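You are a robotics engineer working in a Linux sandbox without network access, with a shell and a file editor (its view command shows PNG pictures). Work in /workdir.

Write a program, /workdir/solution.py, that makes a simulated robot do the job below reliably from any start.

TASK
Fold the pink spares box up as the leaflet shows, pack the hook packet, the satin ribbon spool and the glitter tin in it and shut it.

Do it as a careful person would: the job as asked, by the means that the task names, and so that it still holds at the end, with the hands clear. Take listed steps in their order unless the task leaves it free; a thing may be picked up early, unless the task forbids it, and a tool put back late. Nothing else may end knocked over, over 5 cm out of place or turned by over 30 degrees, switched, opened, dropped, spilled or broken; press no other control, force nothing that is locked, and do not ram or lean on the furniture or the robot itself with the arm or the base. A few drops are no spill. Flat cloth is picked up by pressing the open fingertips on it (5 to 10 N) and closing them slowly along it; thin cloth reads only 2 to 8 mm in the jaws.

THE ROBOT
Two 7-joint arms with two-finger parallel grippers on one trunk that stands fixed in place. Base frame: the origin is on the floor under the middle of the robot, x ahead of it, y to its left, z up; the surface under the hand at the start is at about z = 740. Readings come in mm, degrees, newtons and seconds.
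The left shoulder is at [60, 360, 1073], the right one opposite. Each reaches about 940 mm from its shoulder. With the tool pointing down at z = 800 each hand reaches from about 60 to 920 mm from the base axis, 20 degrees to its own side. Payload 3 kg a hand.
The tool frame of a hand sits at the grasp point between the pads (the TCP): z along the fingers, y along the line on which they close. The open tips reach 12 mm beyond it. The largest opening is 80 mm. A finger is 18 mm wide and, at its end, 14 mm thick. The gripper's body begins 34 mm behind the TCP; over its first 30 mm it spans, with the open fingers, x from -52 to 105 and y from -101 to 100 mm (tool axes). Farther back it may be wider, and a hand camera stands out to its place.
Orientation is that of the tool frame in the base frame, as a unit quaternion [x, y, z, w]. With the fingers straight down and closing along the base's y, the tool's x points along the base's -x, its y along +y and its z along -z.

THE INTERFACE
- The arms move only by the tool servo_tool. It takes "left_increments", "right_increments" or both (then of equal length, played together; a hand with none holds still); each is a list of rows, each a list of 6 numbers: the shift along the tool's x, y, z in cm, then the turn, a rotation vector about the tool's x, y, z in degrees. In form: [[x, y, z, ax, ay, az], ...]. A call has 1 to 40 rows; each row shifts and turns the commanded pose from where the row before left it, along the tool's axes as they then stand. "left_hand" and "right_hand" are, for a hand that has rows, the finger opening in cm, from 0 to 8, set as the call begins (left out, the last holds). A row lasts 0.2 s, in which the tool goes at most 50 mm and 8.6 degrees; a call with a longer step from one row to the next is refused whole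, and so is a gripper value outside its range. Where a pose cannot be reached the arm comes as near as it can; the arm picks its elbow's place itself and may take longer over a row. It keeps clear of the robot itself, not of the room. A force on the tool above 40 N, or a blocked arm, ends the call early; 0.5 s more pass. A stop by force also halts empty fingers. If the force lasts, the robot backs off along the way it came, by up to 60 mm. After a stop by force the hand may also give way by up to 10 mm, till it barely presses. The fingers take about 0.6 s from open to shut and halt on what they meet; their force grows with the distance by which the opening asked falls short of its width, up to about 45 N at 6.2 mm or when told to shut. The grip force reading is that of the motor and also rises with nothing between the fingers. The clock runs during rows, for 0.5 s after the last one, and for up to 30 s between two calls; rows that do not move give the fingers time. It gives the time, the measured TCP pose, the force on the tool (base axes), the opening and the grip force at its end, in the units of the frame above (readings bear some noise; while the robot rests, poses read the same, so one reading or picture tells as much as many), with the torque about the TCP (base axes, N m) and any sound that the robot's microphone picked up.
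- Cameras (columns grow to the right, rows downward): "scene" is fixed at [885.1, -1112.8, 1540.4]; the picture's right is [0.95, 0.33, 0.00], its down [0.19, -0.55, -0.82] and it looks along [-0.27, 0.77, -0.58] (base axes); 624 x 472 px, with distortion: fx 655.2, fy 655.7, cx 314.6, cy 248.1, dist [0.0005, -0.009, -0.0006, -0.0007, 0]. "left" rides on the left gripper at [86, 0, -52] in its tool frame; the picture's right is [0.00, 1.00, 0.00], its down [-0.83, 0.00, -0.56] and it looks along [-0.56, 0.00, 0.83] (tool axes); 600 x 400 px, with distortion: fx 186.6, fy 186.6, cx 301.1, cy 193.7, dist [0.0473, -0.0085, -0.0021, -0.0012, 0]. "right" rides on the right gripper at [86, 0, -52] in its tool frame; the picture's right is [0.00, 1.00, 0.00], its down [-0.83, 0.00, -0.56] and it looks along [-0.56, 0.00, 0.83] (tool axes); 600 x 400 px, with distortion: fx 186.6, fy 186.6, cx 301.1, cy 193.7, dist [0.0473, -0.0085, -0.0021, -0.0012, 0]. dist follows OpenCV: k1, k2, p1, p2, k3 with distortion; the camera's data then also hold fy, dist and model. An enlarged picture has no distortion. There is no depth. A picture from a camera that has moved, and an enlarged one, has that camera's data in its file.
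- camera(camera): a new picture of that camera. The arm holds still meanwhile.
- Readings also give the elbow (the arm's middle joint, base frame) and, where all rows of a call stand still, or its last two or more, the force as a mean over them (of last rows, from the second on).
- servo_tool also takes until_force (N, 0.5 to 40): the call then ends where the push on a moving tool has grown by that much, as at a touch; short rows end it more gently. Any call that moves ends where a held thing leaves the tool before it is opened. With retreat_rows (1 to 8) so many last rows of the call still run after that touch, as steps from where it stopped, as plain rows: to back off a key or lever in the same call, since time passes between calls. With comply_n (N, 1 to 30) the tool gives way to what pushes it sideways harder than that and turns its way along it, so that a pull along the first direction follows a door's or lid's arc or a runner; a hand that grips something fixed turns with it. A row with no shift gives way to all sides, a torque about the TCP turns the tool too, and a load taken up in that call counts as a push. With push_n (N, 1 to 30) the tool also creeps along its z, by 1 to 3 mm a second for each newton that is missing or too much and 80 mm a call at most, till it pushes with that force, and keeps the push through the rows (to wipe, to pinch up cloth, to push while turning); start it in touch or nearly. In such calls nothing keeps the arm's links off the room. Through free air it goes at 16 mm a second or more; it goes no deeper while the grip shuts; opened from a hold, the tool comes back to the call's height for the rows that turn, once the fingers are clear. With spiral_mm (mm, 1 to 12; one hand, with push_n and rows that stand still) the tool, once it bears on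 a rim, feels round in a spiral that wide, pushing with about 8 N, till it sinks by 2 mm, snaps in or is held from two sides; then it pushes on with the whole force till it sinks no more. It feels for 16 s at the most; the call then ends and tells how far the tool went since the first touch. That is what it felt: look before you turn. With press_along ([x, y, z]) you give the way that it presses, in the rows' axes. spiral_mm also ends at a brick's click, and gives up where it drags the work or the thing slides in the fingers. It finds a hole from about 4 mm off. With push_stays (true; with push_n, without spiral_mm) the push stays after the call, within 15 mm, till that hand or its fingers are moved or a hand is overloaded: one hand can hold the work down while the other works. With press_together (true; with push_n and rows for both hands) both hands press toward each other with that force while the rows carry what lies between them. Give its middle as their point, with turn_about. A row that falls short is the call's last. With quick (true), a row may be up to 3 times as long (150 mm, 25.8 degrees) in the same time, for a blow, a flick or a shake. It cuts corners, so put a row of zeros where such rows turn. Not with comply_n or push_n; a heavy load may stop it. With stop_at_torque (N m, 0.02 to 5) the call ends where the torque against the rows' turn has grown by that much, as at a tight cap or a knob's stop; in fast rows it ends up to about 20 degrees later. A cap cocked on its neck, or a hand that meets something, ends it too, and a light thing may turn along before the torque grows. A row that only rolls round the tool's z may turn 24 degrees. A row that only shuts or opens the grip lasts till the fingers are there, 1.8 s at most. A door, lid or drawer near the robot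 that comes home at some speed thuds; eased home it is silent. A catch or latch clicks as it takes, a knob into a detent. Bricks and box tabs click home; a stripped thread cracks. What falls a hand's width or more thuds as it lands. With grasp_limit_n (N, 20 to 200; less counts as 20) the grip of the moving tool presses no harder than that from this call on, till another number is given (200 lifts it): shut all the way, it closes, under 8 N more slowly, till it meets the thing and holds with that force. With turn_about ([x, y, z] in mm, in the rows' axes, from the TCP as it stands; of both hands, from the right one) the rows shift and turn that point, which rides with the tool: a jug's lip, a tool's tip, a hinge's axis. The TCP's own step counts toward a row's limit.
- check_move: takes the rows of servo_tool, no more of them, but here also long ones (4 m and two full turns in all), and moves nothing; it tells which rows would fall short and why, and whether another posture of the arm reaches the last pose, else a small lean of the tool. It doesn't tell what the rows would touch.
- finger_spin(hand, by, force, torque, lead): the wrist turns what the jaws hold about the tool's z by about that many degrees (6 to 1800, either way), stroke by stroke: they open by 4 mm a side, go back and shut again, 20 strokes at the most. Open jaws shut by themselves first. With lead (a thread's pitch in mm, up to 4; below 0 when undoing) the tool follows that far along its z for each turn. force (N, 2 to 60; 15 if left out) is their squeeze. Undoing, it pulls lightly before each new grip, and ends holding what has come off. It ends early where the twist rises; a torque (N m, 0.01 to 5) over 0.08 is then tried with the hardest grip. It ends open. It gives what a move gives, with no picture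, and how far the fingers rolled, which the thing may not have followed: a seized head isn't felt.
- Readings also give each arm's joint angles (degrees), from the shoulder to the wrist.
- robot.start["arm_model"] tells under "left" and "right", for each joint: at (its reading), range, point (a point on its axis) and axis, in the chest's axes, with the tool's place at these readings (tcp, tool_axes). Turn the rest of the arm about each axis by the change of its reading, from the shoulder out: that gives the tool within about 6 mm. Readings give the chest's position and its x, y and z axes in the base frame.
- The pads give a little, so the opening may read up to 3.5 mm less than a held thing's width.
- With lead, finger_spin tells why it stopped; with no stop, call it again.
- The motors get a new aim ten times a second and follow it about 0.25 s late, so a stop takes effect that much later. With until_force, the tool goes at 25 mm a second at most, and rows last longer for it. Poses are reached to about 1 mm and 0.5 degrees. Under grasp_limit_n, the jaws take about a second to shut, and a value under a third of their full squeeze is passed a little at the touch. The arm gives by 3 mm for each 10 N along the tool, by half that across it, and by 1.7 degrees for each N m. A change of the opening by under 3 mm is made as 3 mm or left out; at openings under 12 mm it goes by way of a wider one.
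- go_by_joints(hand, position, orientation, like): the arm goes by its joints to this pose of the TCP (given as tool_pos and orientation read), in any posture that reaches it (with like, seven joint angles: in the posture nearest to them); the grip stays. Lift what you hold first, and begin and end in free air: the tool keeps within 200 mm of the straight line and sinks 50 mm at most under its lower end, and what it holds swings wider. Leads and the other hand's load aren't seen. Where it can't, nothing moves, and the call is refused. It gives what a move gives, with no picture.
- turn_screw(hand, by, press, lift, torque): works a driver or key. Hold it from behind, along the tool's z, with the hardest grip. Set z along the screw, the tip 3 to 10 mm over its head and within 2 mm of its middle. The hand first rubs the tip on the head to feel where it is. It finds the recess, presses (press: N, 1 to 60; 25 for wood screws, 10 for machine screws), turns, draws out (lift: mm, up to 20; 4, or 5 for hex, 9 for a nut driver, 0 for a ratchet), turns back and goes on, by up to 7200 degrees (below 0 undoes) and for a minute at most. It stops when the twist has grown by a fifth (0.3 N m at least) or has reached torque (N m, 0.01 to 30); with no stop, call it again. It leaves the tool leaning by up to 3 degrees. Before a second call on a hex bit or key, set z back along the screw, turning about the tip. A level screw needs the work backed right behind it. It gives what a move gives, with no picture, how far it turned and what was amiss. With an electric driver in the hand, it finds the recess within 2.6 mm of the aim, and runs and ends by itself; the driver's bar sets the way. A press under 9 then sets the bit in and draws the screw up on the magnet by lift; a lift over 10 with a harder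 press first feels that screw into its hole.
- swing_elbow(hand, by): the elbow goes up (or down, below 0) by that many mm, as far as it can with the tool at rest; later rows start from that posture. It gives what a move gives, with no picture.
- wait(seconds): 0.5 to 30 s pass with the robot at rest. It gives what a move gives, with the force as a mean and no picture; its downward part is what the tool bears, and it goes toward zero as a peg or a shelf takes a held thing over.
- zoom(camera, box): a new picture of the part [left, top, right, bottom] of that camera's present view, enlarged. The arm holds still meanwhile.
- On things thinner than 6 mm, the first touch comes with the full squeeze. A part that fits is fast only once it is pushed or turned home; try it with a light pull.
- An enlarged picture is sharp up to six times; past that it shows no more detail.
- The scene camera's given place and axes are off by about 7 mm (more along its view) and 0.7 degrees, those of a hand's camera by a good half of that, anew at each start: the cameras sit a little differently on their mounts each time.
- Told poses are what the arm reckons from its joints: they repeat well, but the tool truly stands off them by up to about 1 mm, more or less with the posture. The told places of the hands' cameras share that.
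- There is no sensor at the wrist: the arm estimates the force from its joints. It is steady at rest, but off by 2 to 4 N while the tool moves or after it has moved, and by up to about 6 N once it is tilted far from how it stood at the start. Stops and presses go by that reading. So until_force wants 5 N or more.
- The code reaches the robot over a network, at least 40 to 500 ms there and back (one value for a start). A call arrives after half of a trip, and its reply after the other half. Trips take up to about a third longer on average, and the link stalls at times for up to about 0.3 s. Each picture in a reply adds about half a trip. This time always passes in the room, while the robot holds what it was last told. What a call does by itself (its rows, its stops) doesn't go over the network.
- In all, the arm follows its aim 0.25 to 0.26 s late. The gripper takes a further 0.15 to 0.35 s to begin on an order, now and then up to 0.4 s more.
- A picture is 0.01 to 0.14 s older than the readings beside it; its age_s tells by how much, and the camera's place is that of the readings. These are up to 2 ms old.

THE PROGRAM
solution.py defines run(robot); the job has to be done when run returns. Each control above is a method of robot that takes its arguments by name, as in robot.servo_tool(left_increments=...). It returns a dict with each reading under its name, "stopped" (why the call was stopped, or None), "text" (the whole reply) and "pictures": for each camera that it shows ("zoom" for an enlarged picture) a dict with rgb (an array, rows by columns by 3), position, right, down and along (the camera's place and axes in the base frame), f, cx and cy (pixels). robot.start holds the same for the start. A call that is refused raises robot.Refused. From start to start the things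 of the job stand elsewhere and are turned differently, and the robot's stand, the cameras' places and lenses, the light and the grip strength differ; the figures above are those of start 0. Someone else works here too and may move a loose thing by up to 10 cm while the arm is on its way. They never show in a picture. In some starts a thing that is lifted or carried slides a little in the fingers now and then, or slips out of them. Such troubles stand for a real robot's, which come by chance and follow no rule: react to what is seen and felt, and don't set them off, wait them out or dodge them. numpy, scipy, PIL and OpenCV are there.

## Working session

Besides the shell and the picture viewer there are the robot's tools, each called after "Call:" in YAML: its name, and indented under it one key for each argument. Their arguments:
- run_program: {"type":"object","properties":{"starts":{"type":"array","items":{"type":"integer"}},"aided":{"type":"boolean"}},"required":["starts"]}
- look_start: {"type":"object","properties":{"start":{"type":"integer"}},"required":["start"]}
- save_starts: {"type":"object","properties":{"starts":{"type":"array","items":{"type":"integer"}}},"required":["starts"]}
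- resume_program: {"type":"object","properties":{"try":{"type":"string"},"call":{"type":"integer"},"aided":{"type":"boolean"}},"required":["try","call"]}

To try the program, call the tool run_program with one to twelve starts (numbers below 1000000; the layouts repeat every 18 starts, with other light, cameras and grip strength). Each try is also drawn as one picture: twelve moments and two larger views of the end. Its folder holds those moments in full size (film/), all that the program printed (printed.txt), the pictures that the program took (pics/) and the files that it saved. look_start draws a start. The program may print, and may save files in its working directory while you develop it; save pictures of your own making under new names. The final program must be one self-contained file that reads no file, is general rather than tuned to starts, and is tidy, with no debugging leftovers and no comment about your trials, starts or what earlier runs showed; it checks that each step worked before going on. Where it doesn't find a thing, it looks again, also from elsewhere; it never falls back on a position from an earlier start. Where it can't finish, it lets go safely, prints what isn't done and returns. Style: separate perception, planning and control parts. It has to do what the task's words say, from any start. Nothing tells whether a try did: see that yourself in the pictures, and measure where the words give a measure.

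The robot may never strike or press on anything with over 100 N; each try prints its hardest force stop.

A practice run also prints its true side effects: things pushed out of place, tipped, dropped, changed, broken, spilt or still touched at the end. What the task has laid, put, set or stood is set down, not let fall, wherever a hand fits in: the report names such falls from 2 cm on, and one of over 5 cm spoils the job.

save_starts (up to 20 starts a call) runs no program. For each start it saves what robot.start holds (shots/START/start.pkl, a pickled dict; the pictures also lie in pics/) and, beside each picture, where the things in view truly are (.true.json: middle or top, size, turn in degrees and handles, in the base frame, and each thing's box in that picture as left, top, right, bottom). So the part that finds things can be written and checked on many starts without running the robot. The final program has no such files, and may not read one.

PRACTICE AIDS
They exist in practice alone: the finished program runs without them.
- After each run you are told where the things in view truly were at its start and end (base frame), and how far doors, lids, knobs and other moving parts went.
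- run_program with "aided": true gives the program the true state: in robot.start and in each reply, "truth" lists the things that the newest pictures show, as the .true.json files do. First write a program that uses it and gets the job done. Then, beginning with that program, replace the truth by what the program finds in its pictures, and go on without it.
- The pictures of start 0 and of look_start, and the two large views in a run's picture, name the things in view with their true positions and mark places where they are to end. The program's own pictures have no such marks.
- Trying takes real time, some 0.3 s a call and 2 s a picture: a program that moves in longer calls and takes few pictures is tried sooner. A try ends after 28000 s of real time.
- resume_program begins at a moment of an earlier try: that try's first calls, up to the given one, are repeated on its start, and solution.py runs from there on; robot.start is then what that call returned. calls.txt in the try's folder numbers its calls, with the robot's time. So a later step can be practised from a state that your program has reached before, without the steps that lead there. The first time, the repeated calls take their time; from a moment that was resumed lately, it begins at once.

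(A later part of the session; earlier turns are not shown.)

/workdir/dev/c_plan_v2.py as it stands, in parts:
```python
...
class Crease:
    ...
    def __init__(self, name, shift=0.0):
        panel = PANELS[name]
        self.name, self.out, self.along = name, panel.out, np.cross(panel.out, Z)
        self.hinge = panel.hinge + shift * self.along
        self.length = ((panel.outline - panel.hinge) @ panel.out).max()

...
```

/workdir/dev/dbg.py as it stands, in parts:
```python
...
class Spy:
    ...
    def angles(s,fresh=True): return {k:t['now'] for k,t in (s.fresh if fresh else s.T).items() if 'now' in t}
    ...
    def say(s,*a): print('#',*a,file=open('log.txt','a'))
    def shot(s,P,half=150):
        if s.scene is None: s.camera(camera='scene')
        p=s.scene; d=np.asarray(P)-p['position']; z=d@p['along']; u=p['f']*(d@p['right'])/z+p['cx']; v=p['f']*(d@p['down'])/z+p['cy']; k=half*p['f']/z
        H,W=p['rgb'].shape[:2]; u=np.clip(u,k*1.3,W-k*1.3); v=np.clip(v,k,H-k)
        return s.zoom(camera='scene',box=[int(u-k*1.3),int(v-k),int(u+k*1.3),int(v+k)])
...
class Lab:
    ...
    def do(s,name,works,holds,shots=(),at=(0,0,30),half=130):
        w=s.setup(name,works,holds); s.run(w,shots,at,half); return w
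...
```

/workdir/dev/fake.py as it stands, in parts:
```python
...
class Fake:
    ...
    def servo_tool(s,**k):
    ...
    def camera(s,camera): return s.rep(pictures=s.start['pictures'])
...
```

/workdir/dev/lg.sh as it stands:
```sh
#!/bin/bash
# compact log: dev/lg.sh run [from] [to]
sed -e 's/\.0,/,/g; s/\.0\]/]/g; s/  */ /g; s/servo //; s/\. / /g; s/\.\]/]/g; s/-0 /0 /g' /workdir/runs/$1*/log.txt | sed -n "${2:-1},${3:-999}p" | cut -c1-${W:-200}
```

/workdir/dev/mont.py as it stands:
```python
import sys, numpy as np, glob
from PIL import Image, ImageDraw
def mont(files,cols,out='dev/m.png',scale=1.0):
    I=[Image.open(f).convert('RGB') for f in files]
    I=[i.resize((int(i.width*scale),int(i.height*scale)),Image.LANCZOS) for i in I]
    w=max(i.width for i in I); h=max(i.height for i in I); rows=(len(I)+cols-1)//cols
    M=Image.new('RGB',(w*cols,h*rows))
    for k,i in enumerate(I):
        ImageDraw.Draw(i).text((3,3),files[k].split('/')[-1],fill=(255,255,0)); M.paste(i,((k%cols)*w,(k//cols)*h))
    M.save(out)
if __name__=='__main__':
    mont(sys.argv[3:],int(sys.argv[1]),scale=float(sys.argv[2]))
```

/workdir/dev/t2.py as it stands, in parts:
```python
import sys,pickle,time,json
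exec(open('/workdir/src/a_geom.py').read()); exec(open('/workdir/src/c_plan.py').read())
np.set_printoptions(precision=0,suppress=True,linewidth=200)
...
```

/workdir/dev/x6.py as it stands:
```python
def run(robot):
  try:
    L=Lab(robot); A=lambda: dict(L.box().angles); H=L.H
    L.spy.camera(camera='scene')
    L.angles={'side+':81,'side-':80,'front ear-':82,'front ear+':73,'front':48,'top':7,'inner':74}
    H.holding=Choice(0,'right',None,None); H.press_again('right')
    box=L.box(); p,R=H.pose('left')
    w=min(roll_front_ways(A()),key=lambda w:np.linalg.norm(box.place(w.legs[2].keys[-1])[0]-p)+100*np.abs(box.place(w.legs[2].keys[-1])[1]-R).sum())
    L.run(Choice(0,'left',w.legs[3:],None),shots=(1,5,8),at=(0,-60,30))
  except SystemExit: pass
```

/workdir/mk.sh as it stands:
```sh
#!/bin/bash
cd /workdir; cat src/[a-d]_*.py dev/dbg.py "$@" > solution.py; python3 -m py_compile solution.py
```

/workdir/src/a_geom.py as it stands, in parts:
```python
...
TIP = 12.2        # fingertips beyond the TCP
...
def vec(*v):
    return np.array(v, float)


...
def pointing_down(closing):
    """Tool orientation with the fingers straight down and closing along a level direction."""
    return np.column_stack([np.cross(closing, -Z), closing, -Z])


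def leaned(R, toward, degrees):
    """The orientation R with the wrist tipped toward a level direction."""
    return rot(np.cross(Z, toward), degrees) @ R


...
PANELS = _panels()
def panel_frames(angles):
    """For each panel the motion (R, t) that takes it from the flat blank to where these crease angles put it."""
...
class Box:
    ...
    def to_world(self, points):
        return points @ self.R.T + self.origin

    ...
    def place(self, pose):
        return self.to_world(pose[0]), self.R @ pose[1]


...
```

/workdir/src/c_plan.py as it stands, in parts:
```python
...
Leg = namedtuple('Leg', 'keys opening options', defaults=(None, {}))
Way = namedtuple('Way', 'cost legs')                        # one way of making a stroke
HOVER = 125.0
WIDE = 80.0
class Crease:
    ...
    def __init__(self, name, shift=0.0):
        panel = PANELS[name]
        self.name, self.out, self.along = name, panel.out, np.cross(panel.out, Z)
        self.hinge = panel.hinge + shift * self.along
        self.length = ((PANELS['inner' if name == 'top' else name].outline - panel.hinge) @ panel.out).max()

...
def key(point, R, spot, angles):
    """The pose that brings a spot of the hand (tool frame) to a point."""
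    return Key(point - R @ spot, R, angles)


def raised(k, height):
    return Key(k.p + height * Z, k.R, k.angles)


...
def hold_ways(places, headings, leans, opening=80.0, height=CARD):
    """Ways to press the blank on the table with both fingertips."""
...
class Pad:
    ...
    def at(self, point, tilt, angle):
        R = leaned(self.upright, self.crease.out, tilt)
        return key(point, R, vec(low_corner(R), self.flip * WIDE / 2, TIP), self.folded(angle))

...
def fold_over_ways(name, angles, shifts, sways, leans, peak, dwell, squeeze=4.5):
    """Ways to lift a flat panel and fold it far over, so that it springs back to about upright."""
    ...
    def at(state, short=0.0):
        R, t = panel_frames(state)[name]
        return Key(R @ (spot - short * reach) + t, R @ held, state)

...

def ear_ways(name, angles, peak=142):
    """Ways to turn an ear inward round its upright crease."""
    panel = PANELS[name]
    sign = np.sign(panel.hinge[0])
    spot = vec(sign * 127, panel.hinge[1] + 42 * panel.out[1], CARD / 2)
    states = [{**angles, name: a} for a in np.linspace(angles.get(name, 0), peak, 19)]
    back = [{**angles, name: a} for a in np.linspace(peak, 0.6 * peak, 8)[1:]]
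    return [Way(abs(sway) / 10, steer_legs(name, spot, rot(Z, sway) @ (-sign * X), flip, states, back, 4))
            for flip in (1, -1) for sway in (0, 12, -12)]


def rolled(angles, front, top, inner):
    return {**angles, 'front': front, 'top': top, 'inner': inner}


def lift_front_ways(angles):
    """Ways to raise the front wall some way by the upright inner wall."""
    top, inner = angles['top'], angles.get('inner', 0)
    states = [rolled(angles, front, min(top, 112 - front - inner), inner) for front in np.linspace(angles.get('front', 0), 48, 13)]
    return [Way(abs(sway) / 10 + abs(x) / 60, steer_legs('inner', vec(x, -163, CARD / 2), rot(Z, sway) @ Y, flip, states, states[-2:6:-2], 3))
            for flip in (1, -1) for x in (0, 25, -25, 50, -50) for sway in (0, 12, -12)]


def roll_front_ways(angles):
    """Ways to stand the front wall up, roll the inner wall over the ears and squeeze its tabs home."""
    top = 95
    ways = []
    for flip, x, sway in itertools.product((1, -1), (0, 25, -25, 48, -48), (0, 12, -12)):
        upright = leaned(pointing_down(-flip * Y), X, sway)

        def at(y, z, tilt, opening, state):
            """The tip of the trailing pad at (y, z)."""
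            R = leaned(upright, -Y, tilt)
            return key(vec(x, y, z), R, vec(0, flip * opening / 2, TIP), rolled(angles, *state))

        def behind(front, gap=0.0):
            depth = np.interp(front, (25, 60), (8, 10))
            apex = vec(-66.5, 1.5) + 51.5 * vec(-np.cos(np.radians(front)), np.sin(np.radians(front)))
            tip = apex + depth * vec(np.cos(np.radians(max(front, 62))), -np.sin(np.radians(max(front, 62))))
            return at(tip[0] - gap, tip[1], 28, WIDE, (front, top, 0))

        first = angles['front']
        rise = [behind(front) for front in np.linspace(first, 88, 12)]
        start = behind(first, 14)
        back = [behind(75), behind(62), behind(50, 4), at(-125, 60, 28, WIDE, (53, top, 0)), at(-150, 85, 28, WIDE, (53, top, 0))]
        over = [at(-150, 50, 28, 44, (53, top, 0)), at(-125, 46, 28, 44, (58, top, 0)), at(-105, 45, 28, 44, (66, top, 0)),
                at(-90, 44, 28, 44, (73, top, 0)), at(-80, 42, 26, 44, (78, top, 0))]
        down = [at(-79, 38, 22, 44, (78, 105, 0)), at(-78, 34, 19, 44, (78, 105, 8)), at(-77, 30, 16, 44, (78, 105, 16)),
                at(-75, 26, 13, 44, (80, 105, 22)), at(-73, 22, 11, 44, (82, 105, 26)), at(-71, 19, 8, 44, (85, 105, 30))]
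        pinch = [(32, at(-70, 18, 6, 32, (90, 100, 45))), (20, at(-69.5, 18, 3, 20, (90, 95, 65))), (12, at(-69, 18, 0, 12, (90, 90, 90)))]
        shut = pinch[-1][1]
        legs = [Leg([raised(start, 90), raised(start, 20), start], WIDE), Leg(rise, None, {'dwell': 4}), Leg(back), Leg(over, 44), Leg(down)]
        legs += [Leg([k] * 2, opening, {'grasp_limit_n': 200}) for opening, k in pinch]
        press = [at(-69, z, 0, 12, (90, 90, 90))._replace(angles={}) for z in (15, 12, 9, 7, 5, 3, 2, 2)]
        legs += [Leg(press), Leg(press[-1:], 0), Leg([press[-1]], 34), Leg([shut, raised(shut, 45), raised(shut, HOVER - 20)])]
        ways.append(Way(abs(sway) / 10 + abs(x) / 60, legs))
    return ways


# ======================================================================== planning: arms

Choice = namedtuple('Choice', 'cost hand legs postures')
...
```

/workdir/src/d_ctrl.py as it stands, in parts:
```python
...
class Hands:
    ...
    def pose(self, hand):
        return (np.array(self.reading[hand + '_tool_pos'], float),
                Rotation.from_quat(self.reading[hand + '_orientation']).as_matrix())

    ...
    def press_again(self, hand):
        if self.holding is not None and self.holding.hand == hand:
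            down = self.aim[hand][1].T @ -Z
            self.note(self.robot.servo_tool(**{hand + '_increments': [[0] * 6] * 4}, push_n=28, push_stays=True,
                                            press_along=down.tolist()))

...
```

View /workdir/dev/m.png

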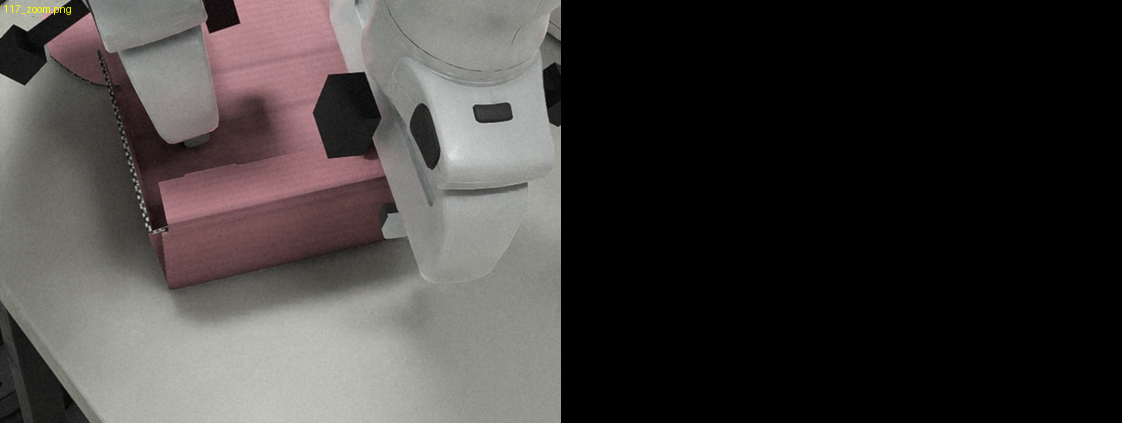

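```bash
cd /workdir; python3 - <<'E'
s=open('src/c_plan.py').read()
a=s.index("        over = [at(-150, 50"); b=s.index("        shut = pinch[-1][1]")
s=s[:a]+'''
        def on_top(front, roll, tilt, gap=0.0):
            """The tip of the leading pad on the inner wall."""
            R, t = panel_frames(rolled(angles, front, roll / 2, roll / 2))['inner']
            return key(R @ vec(x, -157, -gap) + t, leaned(upright, -Y, tilt), vec(0, -flip * 22, TIP), rolled(angles, front, roll, 0))

        over = [on_top(50, 80, 24, 28), on_top(50, 80, 24, 8)]
        down = [on_top(*state) for state in ((50, 80, 24), (57, 86, 24), (64, 92, 24), (71, 98, 23), (76, 105, 21), (78, 113, 18),
                                             (79, 121, 15), (80, 129, 12), (81, 137, 10))]
        pinch = [(32, at(-77, 26, 7, 32, (90, 100, 45))), (20, at(-72, 22, 3, 20, (90, 95, 65))), (12, at(-69, 18, 0, 12, (90, 90, 90)))]
'''+s[b:]
s=s.replace("back = [behind(75), behind(62), behind(50, 4), at(-125, 60, 28, WIDE, (53, top, 0)), at(-150, 85, 28, WIDE, (53, top, 0))]","back = [behind(75), behind(62), behind(50, 4), at(-125, 60, 28, WIDE, (53, top, 0)), at(-150, 85, 28, WIDE, (53, top, 0))]")
open('src/c_plan.py','w').write(s)
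E
./mk.sh dev/x6.py
```

```text
(no output)
```

Call:
resume_program:
  try: "034_start1"
  call: 80
  aided: true

```text
start 1: the program ran to its end; ended at 213 s after 7 calls; force stops 2, the hardest at 53 N; side effects: spares box is still touched; spares box inner is still touched; spares box lid is still touched; picture: runs/036_start1/film.png
truly, at the start (base frame, mm): pink spares box middle [542.0, 85.0, 741.0], turned 68.0 degrees; hook packet middle [822.0, 257.0, 749.0], turned 169.0 degrees; pink spares box inside top [540.0, 85.0, 743.0], turned 68.0 degrees; satin ribbon spool middle [524.0, 282.0, 749.0], turned 26.0 degrees; glitter tin middle [732.0, 210.0, 749.0], turned 6.0 degrees; box leaflet middle [590.0, 434.0, 873.0], turned 0.0 degrees; pink spares box left side middle [500.0, -20.0, 741.0], turned to -0.0 degrees (shut 90.0, open 0.0); pink spares box left front ear middle [586.0, -54.0, 741.0], turned to -0.0 degrees (shut 90.0, open 0.0); pink spares box left back ear middle [415.0, 15.0, 741.0], turned to 0.0 degrees (shut 90.0, open 0.0); pink spares box front wall middle [627.0, 50.0, 741.0], turned to -0.0 degrees (shut 90.0, open 0.0); pink spares box wall top middle [654.0, 39.0, 741.0], turned to -0.0 degrees (shut 90.0, open 0.0); pink spares box inner wall middle [680.0, 29.0, 741.0], turned to -0.0 degrees (shut 90.0, open 0.0); pink spares box back wall middle [456.0, 119.0, 741.0], turned to -0.0 degrees (shut 90.0, open 0.0); pink spares box left lid wing middle [335.0, 59.0, 741.0], turned to 0.0 degrees (shut 90.0, open 0.0); pink spares box lid middle [375.0, 151.0, 741.0], turned to -0.0 degrees (shut 90.0, open 0.0); pink spares box right side middle [583.0, 189.0, 741.0], turned to -0.0 degrees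 (shut 90.0, open 0.0)
truly, at the end (base frame, mm): pink spares box middle [549.0, 94.0, 741.0], turned 69.0 degrees; hook packet middle [822.0, 257.0, 749.0], turned 169.0 degrees; pink spares box inside top [548.0, 95.0, 743.0], turned 69.0 degrees; satin ribbon spool middle [524.0, 282.0, 749.0], turned 26.0 degrees; glitter tin middle [732.0, 210.0, 749.0], turned 6.0 degrees; pink spares box right front ear middle [630.0, 125.0, 767.0], turned to 88.3 degrees (shut 90.0, open 0.0); pink spares box left back ear middle [433.0, 45.0, 767.0], turned to -1.1 degrees (shut 90.0, open 0.0); pink spares box back wall middle [463.0, 127.0, 741.0], turned to 0.0 degrees (shut 90.0, open 0.0); pink spares box inner wall middle [604.0, 73.0, 791.0], turned to 109.6 degrees (shut 90.0, open 0.0); pink spares box wall top middle [627.0, 64.0, 793.0], turned to 10.6 degrees (shut 90.0, open 0.0); pink spares box front wall middle [619.0, 67.0, 766.0], turned to 71.7 degrees (shut 90.0, open 0.0); pink spares box right side middle [581.0, 175.0, 767.0], turned to 89.5 degrees (shut 90.0, open 0.0); pink spares box lid middle [382.0, 158.0, 741.0], turned to 0.0 degrees (shut 90.0, open 0.0); pink spares box left lid wing middle [343.0, 65.0, 742.0], turned to 0.4 degrees (shut 90.0, open 0.0); pink spares box left front ear middle [589.0, 17.0, 767.0], turned to 88.5 degrees (shut 90.0, open 0.0); pink spares box left side middle [518.0, 13.0, 767.0], turned to 89.5 degrees (shut 90.0, open 0.0)
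truly, parts that move: pink spares box left side turns from 90 (shut) to 0 (open) degrees: -0 at the start, -0 to 89.5 on the way, 89.5 at the end; pink spares box left front ear turns from 90 (shut) to 0 (open) degrees: -0 at the start, -0 to 89 on the way, 88.5 at the end; pink spares box left back ear turns from 90 (shut) to 0 (open) degrees: 0 at the start, -1.1 to 0 on the way, -1.1 at the end; pink spares box front wall turns from 90 (shut) to 0 (open) degrees: -0 at the start, -0 to 74.4 on the way, 71.7 at the end; pink spares box wall top turns from 90 (shut) to 0 (open) degrees: -0 at the start, -0 to 10.6 on the way, 10.6 at the end; pink spares box inner wall turns from 90 (shut) to 0 (open) degrees: -0 at the start, -0 to 109.6 on the way, 109.6 at the end; pink spares box back wall turns from 90 (shut) to 0 (open) degrees: -0 at the start, -0 to -0 on the way, 0 at the end; pink spares box left lid wing turns from 90 (shut) to 0 (open) degrees: 0 at the start, 0 to 0.4 on the way, 0.4 at the end
```

```bash
cd /workdir; cat >> dev/lg.sh <<'E'
E
sed -i "s#| sed -n#| sed -e 's/be-=-1//; s/be+=-1//; s/(the readings.*measured one//; s/the force on the tool passed its limit/F/' | sed -n#" dev/lg.sh; W=400 dev/lg.sh 036; python3 dev/mont.py 2 1 runs/036_start1/pics/*zoom.png
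```

```text
2 205s r 4 [433.5 87.9 756 ] F [-4 -2 27] w 79.8 | [547, 93, 741] 69.0  front=48 fe+=74 fe-=82 inner=74 side-=78 top=7
3 207s l 2 [668.4 100.9 820.6] F [2 2 1] w 43.9 | [547, 93, 741] 69.0  front=45 fe+=73 fe-=82 inner=80 side+=74 side-=78 top=7
4 209s l 9 [628 117.9 810.9] F [ 3 -1 4] w 51.5 stopped in row 9 (left hand): F at 53 N  [17.9, 40, 2.8, 98.2, 11.3, 56.9, -96] [43.6, 36.6, 5.8, 123.6, 1.2, 10.4, -22.1] | [546, 94, 741] 69.0  front=74 fe+=103 fe-=89 inner=90 side+=75 side-=78 top=9
5 211s r 4 [435.2 88.1 756.1] F [-7 -9 28] w 79.3 | [546, 94, 741] 69.0  front=72 fe+=99 fe-=86 inner=91 side+=76 side-=78 top=9
6 213s l 7 [627.2 117.5 794.7] F [2 2 4] w 59.8 stopped in row 7 (left hand): F at 40 N  [17.1, 41.7, 3.7, 98, 11.5, 55.4, -97.3] [43.7, 36.6, 5.7, 123.5, 1.1, 10.5, -21.9] | [548, 95, 741] 69.0  front=72 fe+=92 fe-=88 inner=109 side+=90 side-=89 top=10
# LEG FAILED 1
```

View /workdir/dev/m.png

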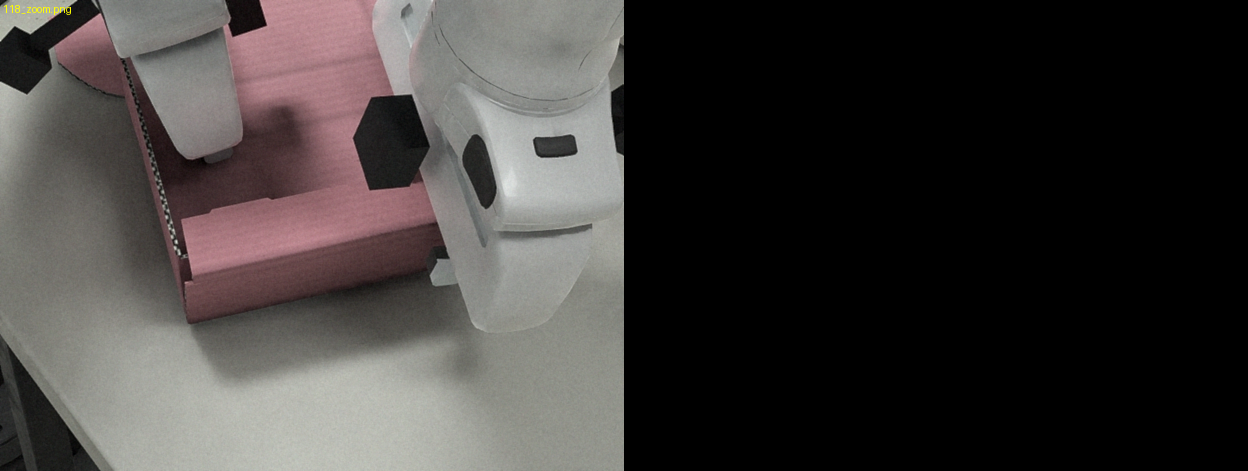

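```bash
cd /workdir; python3 - <<'E'
s=open('src/c_plan.py').read()
a=s.index("def roll_front_ways"); b=s.index("# ======================================================================== planning: arms")
s=s[:a]+'''def roll_front_ways(angles):
    """Ways to stand the front wall up with one pad, roll the inner wall over the ears with the other and press it home."""
    # The tip of the outer pad (y, z), the tilt of the hand, its opening, and the inner crease by then.
    closing = [(-71, 50, 38, 66, 95), (-71, 50, 38, 56, 95), (-71, 50, 38, 46, 95), (-71, 50, 38, 36, 95)]
    sinking = [(-70.5, 48, 34, 36, 95), (-70, 46, 30, 36, 95), (-70, 44, 27, 36, 95), (-70, 42, 24, 36, 100), (-70, 40, 22, 36, 105)]
    pinching = [(-70, 35, 17, 30, 120), (-70, 30, 12, 24, 135), (-69.5, 24, 6, 18, 150), (-69, 18, 0, 12, 170)]
    ways = []
    for flip, x, sway in itertools.product((1, -1), (0, 25, -25, 48, -48), (0, 12, -12)):
        upright = leaned(pointing_down(-flip * Y), X, sway)

        def at(y, z, tilt, opening, roll, front=88):
            return key(vec(x, y, z), leaned(upright, -Y, tilt), vec(0, flip * opening / 2, TIP), rolled(angles, front, 0, roll))

        def behind(front, gap=0.0):
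            slope, steep = np.radians(front), np.radians(max(front, 62))
            y, z = vec(-68, 1.5) + 58 * vec(-np.cos(slope), np.sin(slope)) + 9.5 * vec(np.cos(steep), -np.sin(steep))
            return at(y - gap, z, np.interp(front, (20, 60), (28, 38)), WIDE, 100, front)

        start = behind(angles['front'], 14)
        legs = [Leg([raised(start, 90), raised(start, 20), start], WIDE), Leg([behind(a) for a in np.linspace(angles['front'], 87, 14)])]
        legs += [Leg([at(*step)], step[3], {'grasp_limit_n': 200}) for step in closing]
        legs += [Leg([at(*step) for step in sinking], None, {'dwell': 1})]
        legs += [Leg([at(*step)] * 2, step[3]) for step in pinching]
        press = [at(-69, z, 0, 12, 0, 0)._replace(angles={}) for z in (15, 12, 9, 7, 5, 3, 2, 2)]
        legs += [Leg(press), Leg(press[-1:], 0), Leg(press[-1:], 34), Leg([raised(press[-1], h) for h in (16, 60, HOVER)])]
        ways.append(Way(abs(sway) / 10 + abs(x) / 60, legs))
    return ways


'''+s[b:]
open('src/c_plan.py','w').write(s)
E
cat > dev/x6.py <<'E'
def run(robot):
  try:
    L=Lab(robot); A=lambda: dict(L.box().angles); H=L.H
    L.spy.camera(camera='scene')
    L.angles={'side+':78,'side-':80,'front ear-':82,'front ear+':73,'front':18,'top':7,'inner':78}
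    H.holding=Choice(0,'right',None,None); H.press_again('right')
    box=L.box(); p,R=H.pose('left')
    w=min(roll_front_ways(A()),key=lambda w:np.linalg.norm(box.place(w.legs[0].keys[0])[0]-p)+100*np.abs(box.place(w.legs[0].keys[0])[1]-R).sum())
    L.run(Choice(0,'left',w.legs,None),shots=(5,11,14),at=(0,-60,30))
  except SystemExit: pass
E
./mk.sh dev/x6.py; sed -n '74,77p' runs/034*/calls.txt
```

```text
74 189.5 s go_by_joints
75 191.2 s servo_tool
76 193.3 s servo_tool
77 196.4 s servo_tool
```

Call:
resume_program:
  try: "034_start1"
  call: 75
  aided: true

```text
start 1: the program ran to its end; ended at 224 s after 23 calls; force stops 1, the hardest at 46 N; side effects: spares box is still touched; spares box lid is still touched; picture: runs/037_start1/film.png
truly, at the start (base frame, mm): pink spares box middle [542.0, 85.0, 741.0], turned 68.0 degrees; hook packet middle [822.0, 257.0, 749.0], turned 169.0 degrees; pink spares box inside top [540.0, 85.0, 743.0], turned 68.0 degrees; satin ribbon spool middle [524.0, 282.0, 749.0], turned 26.0 degrees; glitter tin middle [732.0, 210.0, 749.0], turned 6.0 degrees; box leaflet middle [590.0, 434.0, 873.0], turned 0.0 degrees; pink spares box left side middle [500.0, -20.0, 741.0], turned to -0.0 degrees (shut 90.0, open 0.0); pink spares box left front ear middle [586.0, -54.0, 741.0], turned to -0.0 degrees (shut 90.0, open 0.0); pink spares box left back ear middle [415.0, 15.0, 741.0], turned to 0.0 degrees (shut 90.0, open 0.0); pink spares box front wall middle [627.0, 50.0, 741.0], turned to -0.0 degrees (shut 90.0, open 0.0); pink spares box wall top middle [654.0, 39.0, 741.0], turned to -0.0 degrees (shut 90.0, open 0.0); pink spares box inner wall middle [680.0, 29.0, 741.0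], turned to -0.0 degrees (shut 90.0, open 0.0); pink spares box back wall middle [456.0, 119.0, 741.0], turned to -0.0 degrees (shut 90.0, open 0.0); pink spares box left lid wing middle [335.0, 59.0, 741.0], turned to 0.0 degrees (shut 90.0, open 0.0); pink spares box lid middle [375.0, 151.0, 741.0], turned to -0.0 degrees (shut 90.0, open 0.0); pink spares box right side middle [583.0, 189.0, 741.0], turned to -0.0 degrees (shut 90.0, open 0.0)
truly, at the end (base frame, mm): pink spares box middle [549.0, 93.0, 741.0], turned 68.0 degrees; hook packet middle [822.0, 257.0, 749.0], turned 169.0 degrees; pink spares box inside top [547.0, 94.0, 743.0], turned 68.0 degrees; satin ribbon spool middle [524.0, 282.0, 749.0], turned 26.0 degrees; glitter tin middle [732.0, 210.0, 749.0], turned 6.0 degrees; pink spares box back wall middle [463.0, 127.0, 741.0], turned to 0.0 degrees (shut 90.0, open 0.0); pink spares box left back ear middle [430.0, 42.0, 766.0], turned to -1.1 degrees (shut 90.0, open 0.0); pink spares box lid middle [382.0, 159.0, 741.0], turned to 0.0 degrees (shut 90.0, open 0.0); pink spares box inner wall middle [619.0, 65.0, 796.0], turned to 79.0 degrees (shut 90.0, open 0.0); pink spares box left lid wing middle [342.0, 66.0, 742.0], turned to 0.4 degrees (shut 90.0, open 0.0); pink spares box right front ear middle [635.0, 126.0, 771.0], turned to 80.3 degrees (shut 90.0, open 0.0); pink spares box wall top middle [641.0, 57.0, 785.0], turned to 30.6 degrees (shut 90.0, open 0.0); pink spares box left side middle [516.0, 8.0, 767.0], turned to 80.1 degrees (shut 90.0, open 0.0); pink spares box front wall middle [626.0, 63.0, 762.0], turned to 51.5 degrees (shut 90.0, open 0.0); pink spares box right side middle [582.0, 177.0, 767.0], turned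 to 81.0 degrees (shut 90.0, open 0.0); pink spares box right back ear middle [497.0, 211.0, 767.0], turned to -0.4 degrees (shut 90.0, open 0.0)
truly, parts that move: pink spares box left side turns from 90 (shut) to 0 (open) degrees: -0 at the start, -0 to 87.9 on the way, 80.1 at the end; pink spares box left front ear turns from 90 (shut) to 0 (open) degrees: -0 at the start, -0 to 91 on the way, 89.6 at the end; pink spares box left back ear turns from 90 (shut) to 0 (open) degrees: 0 at the start, -1.2 to 0 on the way, -1.1 at the end; pink spares box front wall turns from 90 (shut) to 0 (open) degrees: -0 at the start, -0 to 90.6 on the way, 51.5 at the end; pink spares box wall top turns from 90 (shut) to 0 (open) degrees: -0 at the start, -0 to 59 on the way, 30.6 at the end; pink spares box inner wall turns from 90 (shut) to 0 (open) degrees: -0 at the start, -0 to 134.7 on the way, 79 at the end; pink spares box back wall turns from 90 (shut) to 0 (open) degrees: -0 at the start, -0.2 to 2.4 on the way, 0 at the end; pink spares box left lid wing turns from 90 (shut) to 0 (open) degrees: 0 at the start, 0 to 0.4 on the way, 0.4 at the end
```

```bash
cd /workdir; W=300 dev/lg.sh 037; python3 dev/mont.py 3 0.75 runs/037_start1/pics/*zoom.png
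```

```text
2 193s r 4 [433.5 87.7 756 ] F [-4 -3 29] w 79.8 | [547, 93, 741] 69.0  front=18 fe+=73 inner=78 side+=78 side-=80 top=8
3 194s l 4 [661.2 103.6 780.2] F [1 2 2] w 80.1 | [547, 93, 741] 69.0  front=18 fe+=73 fe-=82 inner=78 side+=78 side-=80 top=8
4 198s l 14 [609.8 123.3 824.2] F [ 6 -2 2] w 80.1 | [547, 93, 743] 69.0 2 back=2  front=84 fe+=92 fe-=88 inner=75 side+=74 side-=78 top=7
5 200s l 1 [614.7 121.4 820 ] F [3 0 2] w 66.6 | [547, 93, 743] 69.0 2 back=2  front=84 fe+=91 fe-=88 inner=74 side+=74 side-=78 top=6
6 201s l 1 [618.2 120.3 816 ] F [ 4 0 3] w 56.2 | [547, 93, 743] 69.0 1 back=1  front=85 fe+=91 fe-=88 inner=73 side+=74 side-=78 top=6
7 202s l 1 [622.2 118.4 812.9] F [ 0 0 3] w 46.5 | [547, 93, 743] 69.0 1 back=1  front=84 fe+=89 fe-=88 inner=73 side+=74 side-=78 top=6
8 204s l 1 [625.6 117.1 810.4] F [0 0 1] w 36.1 | [547, 93, 743] 69.0 1 back=1  front=85 fe+=90 fe-=88 inner=73 side+=75 side-=78 top=6
10 206s l 5 [620.5 119.3 807.7] F [-2 1 22] w 38.2 | [547, 93, 741] 69.0  front=90 fe+=98 fe-=91 inner=78 side+=76 side-=78 top=6
11 207s wait r 0 [433.6 87.8 756 ] F [-3 -2 29] w 79.8 | [547, 93, 741] 69.0  front=91 fe+=99 fe-=91 inner=85 side+=78 side-=78 top=6
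12 209s l 2 [621.3 119 804.3] F [-8 3 32] w 34.1 | [547, 93, 741] 69.0  front=87 fe+=94 fe-=89 inner=94 side+=80 side-=79 top=6
13 210s l 2 [621.5 119.4 803.9] F [1 1 6] w 36.7 stopped in row 2 (left hand): F at 46 N  [17.3, 40.6, 3.5, 98.2, 10.7, 57.8, -95.9] [43.7, 36.6, 5.7, 123.6, 1.3, 10.4, -22.1] | [547, 93, 741] 69.0  front=86 fe+=89 fe-=89 inner=94 side+=81 side-=80 top=8
14 212s r 4 [435.8 87.4 756 ] F [-4 -9 27] w 79.8 | [547, 93, 741] 69.0  front=86 fe+=89 fe-=89 inner=95 side+=81 side-=81 top=9
15 213s l 3 [619.9 119.4 787.8] F [-5 6 15] w 27.6 | [548, 93, 741] 69.0  front=90 fe+=90 fe-=90 inner=116 side+=84 side-=84 top=18
16 214s l 2 [621.2 118.6 785.6] F [-11 8 25] w 23.7 | [549, 93, 741] 68.0  front=90 fe+=90 fe-=90 inner=117 side+=85 side-=85 top=28
17 215s l 2 [622.5 117.9 781.7] F [-11 5 32] w 18.5 | [549, 93, 741] 68.0  front=90 fe+=90 fe-=90 inner=117 side+=86 side-=86 top=41
18 218s l 8 [624.4 117.2 766 ] F [-9 5 32] w 13.0 | [549, 93, 741] 68.0  front=90 fe+=90 fe-=90 inner=120 side+=88 side-=88 top=54
20 220s l 1 [626.5 116.4 765.8] F [-6 4 27] w 8.8 | [549, 93, 741] 68.0  front=90 fe+=90 fe-=90 inner=120 side+=88 side-=88 top=59
21 222s l 1 [625.8 116.9 767.1] F [1 1 4] w 34.1 | [549, 93, 741] 69.0  front=90 fe+=90 fe-=90 inner=115 side+=87 side-=87 top=47
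22 224s l 5 [622.3 117.1 878.1] F [0 1 0] w 33.8 | [549, 93, 741] 68.0  front=52 fe+=80 inner=79 side+=81 side-=80 top=31
```

View /workdir/dev/m.png

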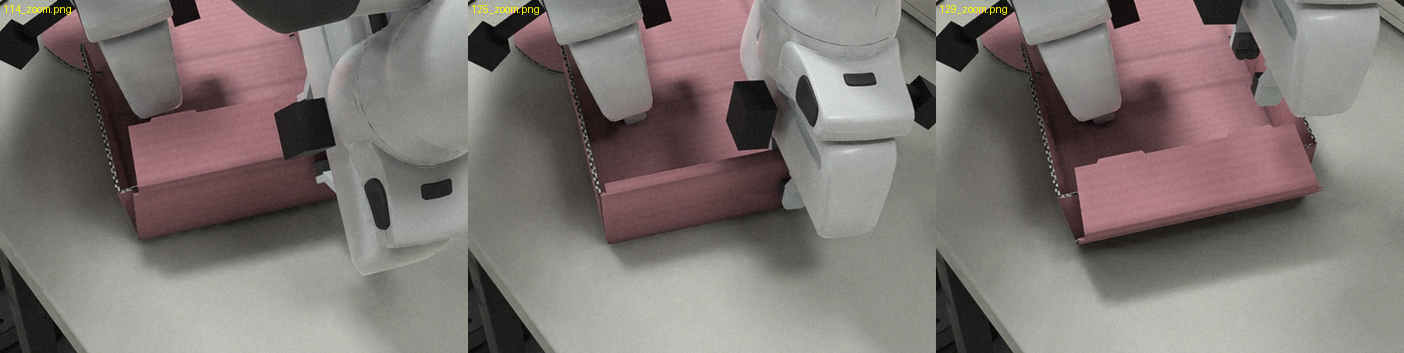

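```bash
cd /workdir; cat > dev/x7.py <<'E'
def run(robot):
    L=Lab(robot); H=L.H; S=L.spy
    S.camera(camera='scene'); L.angles={}
    def still(n,**k): 
        r=S.servo_tool(left_increments=[[0]*6]*n,**k); S.say([l for l in r['text'].split('\n') if 'click' in l or 'sound' in l or 'microphone' in l])
    still(1,left_hand=1.5)
    still(8,push_n=20)
    still(8,push_n=30)
    still(6,left_hand=1.2,push_n=30)
    still(6,left_hand=0,push_n=30)
    S.shot(L.box().to_world(vec(0,-60,30)),110)
    still(2,left_hand=3.4)
    S.servo_tool(left_increments=[[0,0,-1,0,0,0]]*3+[[0,0,-4,0,0,0]]*2)
    S.shot(L.box().to_world(vec(0,-60,30)),110)
E
./mk.sh dev/x7.py; sed -n '93,97p' runs/037*/calls.txt
```

```text
93 217.6 s servo_tool
94 217.8 s zoom
95 219.7 s servo_tool
96 222.2 s servo_tool
97 223.9 s servo_tool
```

Call:
resume_program:
  try: "037_start1"
  call: 95
  aided: true

```text
start 1: the program ran to its end; ended at 234 s after 10 calls; force stops 2, the hardest at 46 N; side effects: spares box is still touched; spares box lid is still touched; picture: runs/038_start1/film.png
truly, at the start (base frame, mm): pink spares box middle [542.0, 85.0, 741.0], turned 68.0 degrees; hook packet middle [822.0, 257.0, 749.0], turned 169.0 degrees; pink spares box inside top [540.0, 85.0, 743.0], turned 68.0 degrees; satin ribbon spool middle [524.0, 282.0, 749.0], turned 26.0 degrees; glitter tin middle [732.0, 210.0, 749.0], turned 6.0 degrees; box leaflet middle [590.0, 434.0, 873.0], turned 0.0 degrees; pink spares box left side middle [500.0, -20.0, 741.0], turned to -0.0 degrees (shut 90.0, open 0.0); pink spares box left front ear middle [586.0, -54.0, 741.0], turned to -0.0 degrees (shut 90.0, open 0.0); pink spares box left back ear middle [415.0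, 15.0, 741.0], turned to 0.0 degrees (shut 90.0, open 0.0); pink spares box front wall middle [627.0, 50.0, 741.0], turned to -0.0 degrees (shut 90.0, open 0.0); pink spares box wall top middle [654.0, 39.0, 741.0], turned to -0.0 degrees (shut 90.0, open 0.0); pink spares box inner wall middle [680.0, 29.0, 741.0], turned to -0.0 degrees (shut 90.0, open 0.0); pink spares box back wall middle [456.0, 119.0, 741.0], turned to -0.0 degrees (shut 90.0, open 0.0); pink spares box left lid wing middle [335.0, 59.0, 741.0], turned to 0.0 degrees (shut 90.0, open 0.0); pink spares box lid middle [375.0, 151.0, 741.0], turned to -0.0 degrees (shut 90.0, open 0.0); pink spares box right side middle [583.0, 189.0, 741.0], turned to -0.0 degrees (shut 90.0, open 0.0)
truly, at the end (base frame, mm): pink spares box middle [551.0, 91.0, 741.0], turned 68.0 degrees; hook packet middle [822.0, 257.0, 749.0], turned 169.0 degrees; pink spares box inside top [549.0, 92.0, 743.0], turned 68.0 degrees; satin ribbon spool middle [524.0, 282.0, 749.0], turned 26.0 degrees; glitter tin middle [732.0, 210.0, 749.0], turned 6.0 degrees; pink spares box back wall middle [465.0, 126.0, 741.0], turned to 0.0 degrees (shut 90.0, open 0.0); pink spares box left back ear middle [432.0, 41.0, 767.0], turned to -1.1 degrees (shut 90.0, open 0.0); pink spares box lid middle [384.0, 158.0, 741.0], turned to 0.0 degrees (shut 90.0, open 0.0); pink spares box left lid wing middle [344.0, 65.0, 742.0], turned to 0.4 degrees (shut 90.0, open 0.0); pink spares box right front ear middle [636.0, 123.0, 771.0], turned to 81.4 degrees (shut 90.0, open 0.0); pink spares box inner wall middle [620.0, 64.0, 796.0], turned to 77.2 degrees (shut 90.0, open 0.0); pink spares box left side middle [517.0, 8.0, 767.0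], turned to 82.0 degrees (shut 90.0, open 0.0); pink spares box wall top middle [642.0, 55.0, 785.0], turned to 34.2 degrees (shut 90.0, open 0.0); pink spares box right side middle [584.0, 175.0, 767.0], turned to 82.4 degrees (shut 90.0, open 0.0); pink spares box right back ear middle [499.0, 209.0, 767.0], turned to -0.4 degrees (shut 90.0, open 0.0); pink spares box front wall middle [627.0, 61.0, 762.0], turned to 51.7 degrees (shut 90.0, open 0.0)
truly, parts that move: pink spares box left side turns from 90 (shut) to 0 (open) degrees: -0 at the start, -0 to 88.2 on the way, 82 at the end; pink spares box left front ear turns from 90 (shut) to 0 (open) degrees: -0 at the start, -0 to 91 on the way, 90 at the end; pink spares box left back ear turns from 90 (shut) to 0 (open) degrees: 0 at the start, -1.2 to 0 on the way, -1.1 at the end; pink spares box front wall turns from 90 (shut) to 0 (open) degrees: -0 at the start, -0 to 90.6 on the way, 51.7 at the end; pink spares box wall top turns from 90 (shut) to 0 (open) degrees: -0 at the start, -0 to 65.5 on the way, 34.2 at the end; pink spares box inner wall turns from 90 (shut) to 0 (open) degrees: -0 at the start, -0 to 120.4 on the way, 77.2 at the end; pink spares box back wall turns from 90 (shut) to 0 (open) degrees: -0 at the start, -0 to 1.7 on the way, 0 at the end; pink spares box left lid wing turns from 90 (shut) to 0 (open) degrees: 0 at the start, 0 to 0.4 on the way, 0.4 at the end
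```

```bash
cd /workdir; W=300 dev/lg.sh 038; python3 dev/mont.py 2 1 runs/038_start1/pics/*zoom.png
```

```text
2 222s l 1 [625.4 117.4 766.3] F [-1 2 5] w 15.3 | [549, 93, 741] 68.0  front=90 fe+=90 fe-=90 inner=120 side+=88 side-=88 top=53
# []
3 224s l 8 [625.6 116.7 766.4] F [-8 8 19] w 15.6 | [549, 93, 741] 68.0  front=90 fe+=90 fe-=90 inner=119 side+=88 side-=88 top=55
# []
4 227s l 8 [625.8 116.5 765.6] F [-12 12 31] w 15.6 | [549, 93, 741] 68.0  front=90 fe+=90 fe-=90 inner=115 side+=88 side-=88 top=59
# []
5 229s l 6 [625.8 116.5 765.1] F [-12 11 31] w 12.2 | [549, 93, 741] 68.0  front=90 fe+=90 fe-=90 inner=113 side+=88 side-=88 top=64
# []
6 230s l 6 [627 115.3 765.1] F [-2 3 5] w 9.1 stopped in row 1 (left hand): F at 40 N  [15.2, 40, 7, 110.7, 13.8, 29.1, -102.4] [43.7, 36.8, 5.5, 123.2, 1.4, 10.1, -21.4] | [550, 92, 742] 68.0  front=90 fe+=90 fe-=90 inner=114 side+=88 side-=88 top=66
# []
8 232s l 2 [628 115.3 766.3] F [1 1 5] w 34.3 | [550, 92, 741] 68.0  front=90 fe+=90 fe-=90 inner=109 side+=88 side-=88 top=55
# []
9 233s l 5 [631.9 138.1 872.6] F [ 0 2 -0] w 34.1 | [551, 91, 741] 68.0  front=52 fe+=81 inner=77 side+=82 side-=82 top=34
```

View /workdir/dev/m.png

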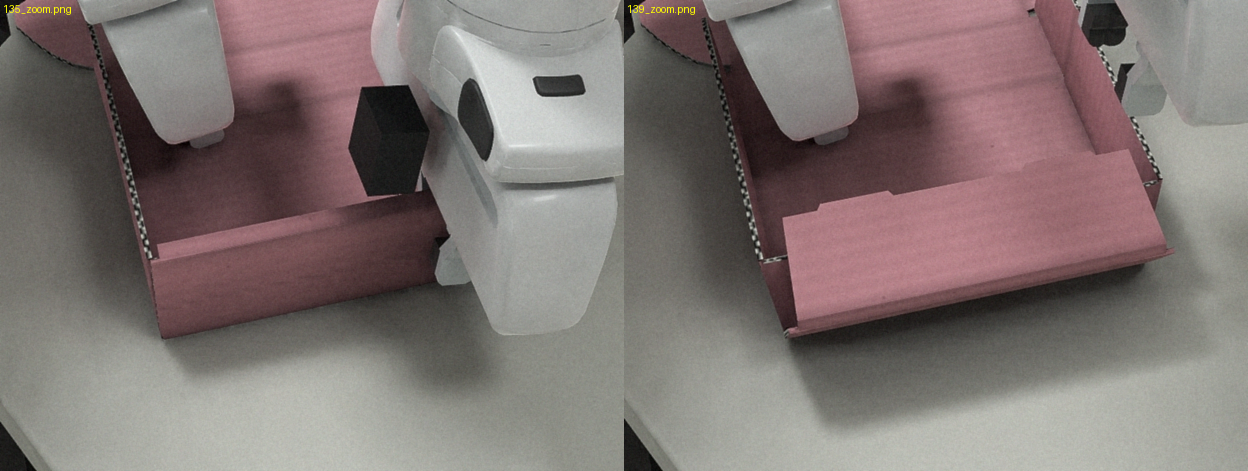

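```bash
cd /workdir; python3 - <<'E'
s=open('src/c_plan.py').read()
s=s.replace("""    states = [{**angles, name: a} for a in np.linspace(angles.get(name, 0), peak, 19)]""","""    angles = {**angles, panel.parent: min(angles[panel.parent], 85)}
    states = [{**angles, name: a} for a in np.linspace(angles.get(name, 0), peak, 19)]""")
s=s.replace("def ear_ways(name, angles, peak=142)","def ear_ways(name, angles, peak=147)")
s=s.replace("        self.length = ((PANELS['inner' if name == 'top' else name].outline - panel.hinge) @ panel.out).max()","        self.length = ((panel.outline - panel.hinge) @ panel.out).max()")
s=s.replace("""    for flip, x, sway in itertools.product((1, -1), (0, 25, -25, 48, -48), (0, 12, -12)):
        upright = leaned(pointing_down(-flip * Y), X, sway)

        def at(y, z, tilt, opening, roll, front=88):
            return key(vec(x, y, z), leaned(upright, -Y, tilt), vec(0, flip * opening / 2, TIP), rolled(angles, front, 0, roll))""","""    for flip, x, sway in itertools.product((1, -1), (0, 25, -25, 48, -48), (0, 12, -12)):
        def at(y, z, tilt, opening, roll, front=88):
            R = leaned(leaned(pointing_down(-flip * Y), X, sway * (tilt > 0) if sway * x < 0 else sway), -Y, tilt)
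            return key(vec(x, y, z), R, vec(0, flip * opening / 2, TIP), rolled(angles, front, 0, roll))""")
s=s.replace("sway * (tilt > 0) if sway * x < 0 else sway","sway * min(tilt / 20, 1)")
s=s.replace("(-69, 18, 0, 12, 170)]","(-69, 18, 0, 14, 170)]").replace("press = [at(-69, z, 0, 12, 0, 0)._replace(angles={}) for z in (15, 12, 9, 7, 5, 3, 2, 2)]","press = [at(-70, z, 0, 14, 0, 0)._replace(angles={}) for z in (15, 12, 9, 7, 5, 4, 3, 3)]")
open('src/c_plan.py','w').write(s)
E
cat > dev/x5.py <<'E'
def run(robot):
  try:
    L=Lab(robot); A=lambda: dict(L.box().angles)
    lid=hold_ways([(x,y) for x in(-25,0,25) for y in(160,)],(0,180),(0,15,-15))
    base=hold_ways([(x,104) for x in(-52,0,52)],(90,270),(0,10,-10))
    for s,t in((1,'+'),(-1,'-')):
        L.do('side'+t,fold_over_ways('side'+t,A(),(s*-30,0),(0,12,-12),(15,),162,6),lid,shots=(2,),at=(0,0,30))
    for t in '-+':
        L.do('front ear'+t,ear_ways('front ear'+t,A()),lid)
    L.spy.shot(L.box().to_world(vec(0,-50,30)),130)
    L.do('inner',fold_over_ways('inner',A(),(0,),(0,10,-10),(12,),150,5),base,at=(0,-60,30))
    L.do('lift',lift_front_ways(A()),base,at=(0,-60,30))
    L.do('roll',roll_front_ways(A()),base,shots=(11,14),at=(0,-60,30))
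  except SystemExit: pass
E
./mk.sh dev/x5.py; python3 dev/fake.py 1
```

```text
Traceback (most recent call last):
  File "/workdir/dev/fake.py", line 33, in <module>
    G["FAKE"]=1; f=Fake(int(sys.argv[1])); G['run'](f); print('ok',round(f.t),'s'); print(''.join(l for l in open('log.txt') if l[0]=='#'))
                                           ~~~~~~~~^^^
  File "solution.py", line 773, in run
    L.do('lift',lift_front_ways(A()),base,at=(0,-60,30))
                ~~~~~~~~~~~~~~~^^^^^
  File "solution.py", line 413, in lift_front_ways
    top, inner = angles['top'], angles.get('inner', 0)
                 ~~~~~~^^^^^^^
KeyError: 'top'
```

```bash
cd /workdir; python3 - <<'E'
s=open('src/c_plan.py').read()
s=s.replace("""    top, inner = angles['top'], angles.get('inner', 0)
    states = [rolled(angles, front, min(top, 112 - front - inner), inner) for""","""    top, inner = angles.get('top', 0), angles['inner']
    states = [rolled(angles, front, top, min(inner, 112 - front - top)) for""")
open('src/c_plan.py','w').write(s)
E
./mk.sh dev/x5.py; python3 dev/fake.py 1
```

```text
ok 217 s
# side+ cost 2.8 gap 33 left 2.0 0.8 hold [ 25.  154.5  17.1] [ 0.   1.  -0.3] 
# side- cost 1.2 gap 39 right 1.2 0.0 hold [  0.  160.   15.2] [0. 1. 0.] 
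# front ear- cost -3.0 gap 76 right 0.0 -3.0 hold [  0.  160.   15.2] [0. 1. 0.] 
# front ear+ cost 0.8 gap 48 left 0.0 0.8 hold [ -0.  154.5  17.1] [-0.  -1.   0.3] 
# inner cost 3.5 gap 21 right 1.4 0.5 hold [ 45.3 104.   16.6] [ 1.  -0.  -0.2] 
# lift cost -1.4 gap 38 right 1.1 -2.5 hold [ 45.3 104.   16.6] [ 1.  -0.  -0.2] 
# roll cost -0.1 gap 27 right 2.3 -2.5 hold [ 45.3 104.   16.6] [ 1.  -0.  -0.2] 
```

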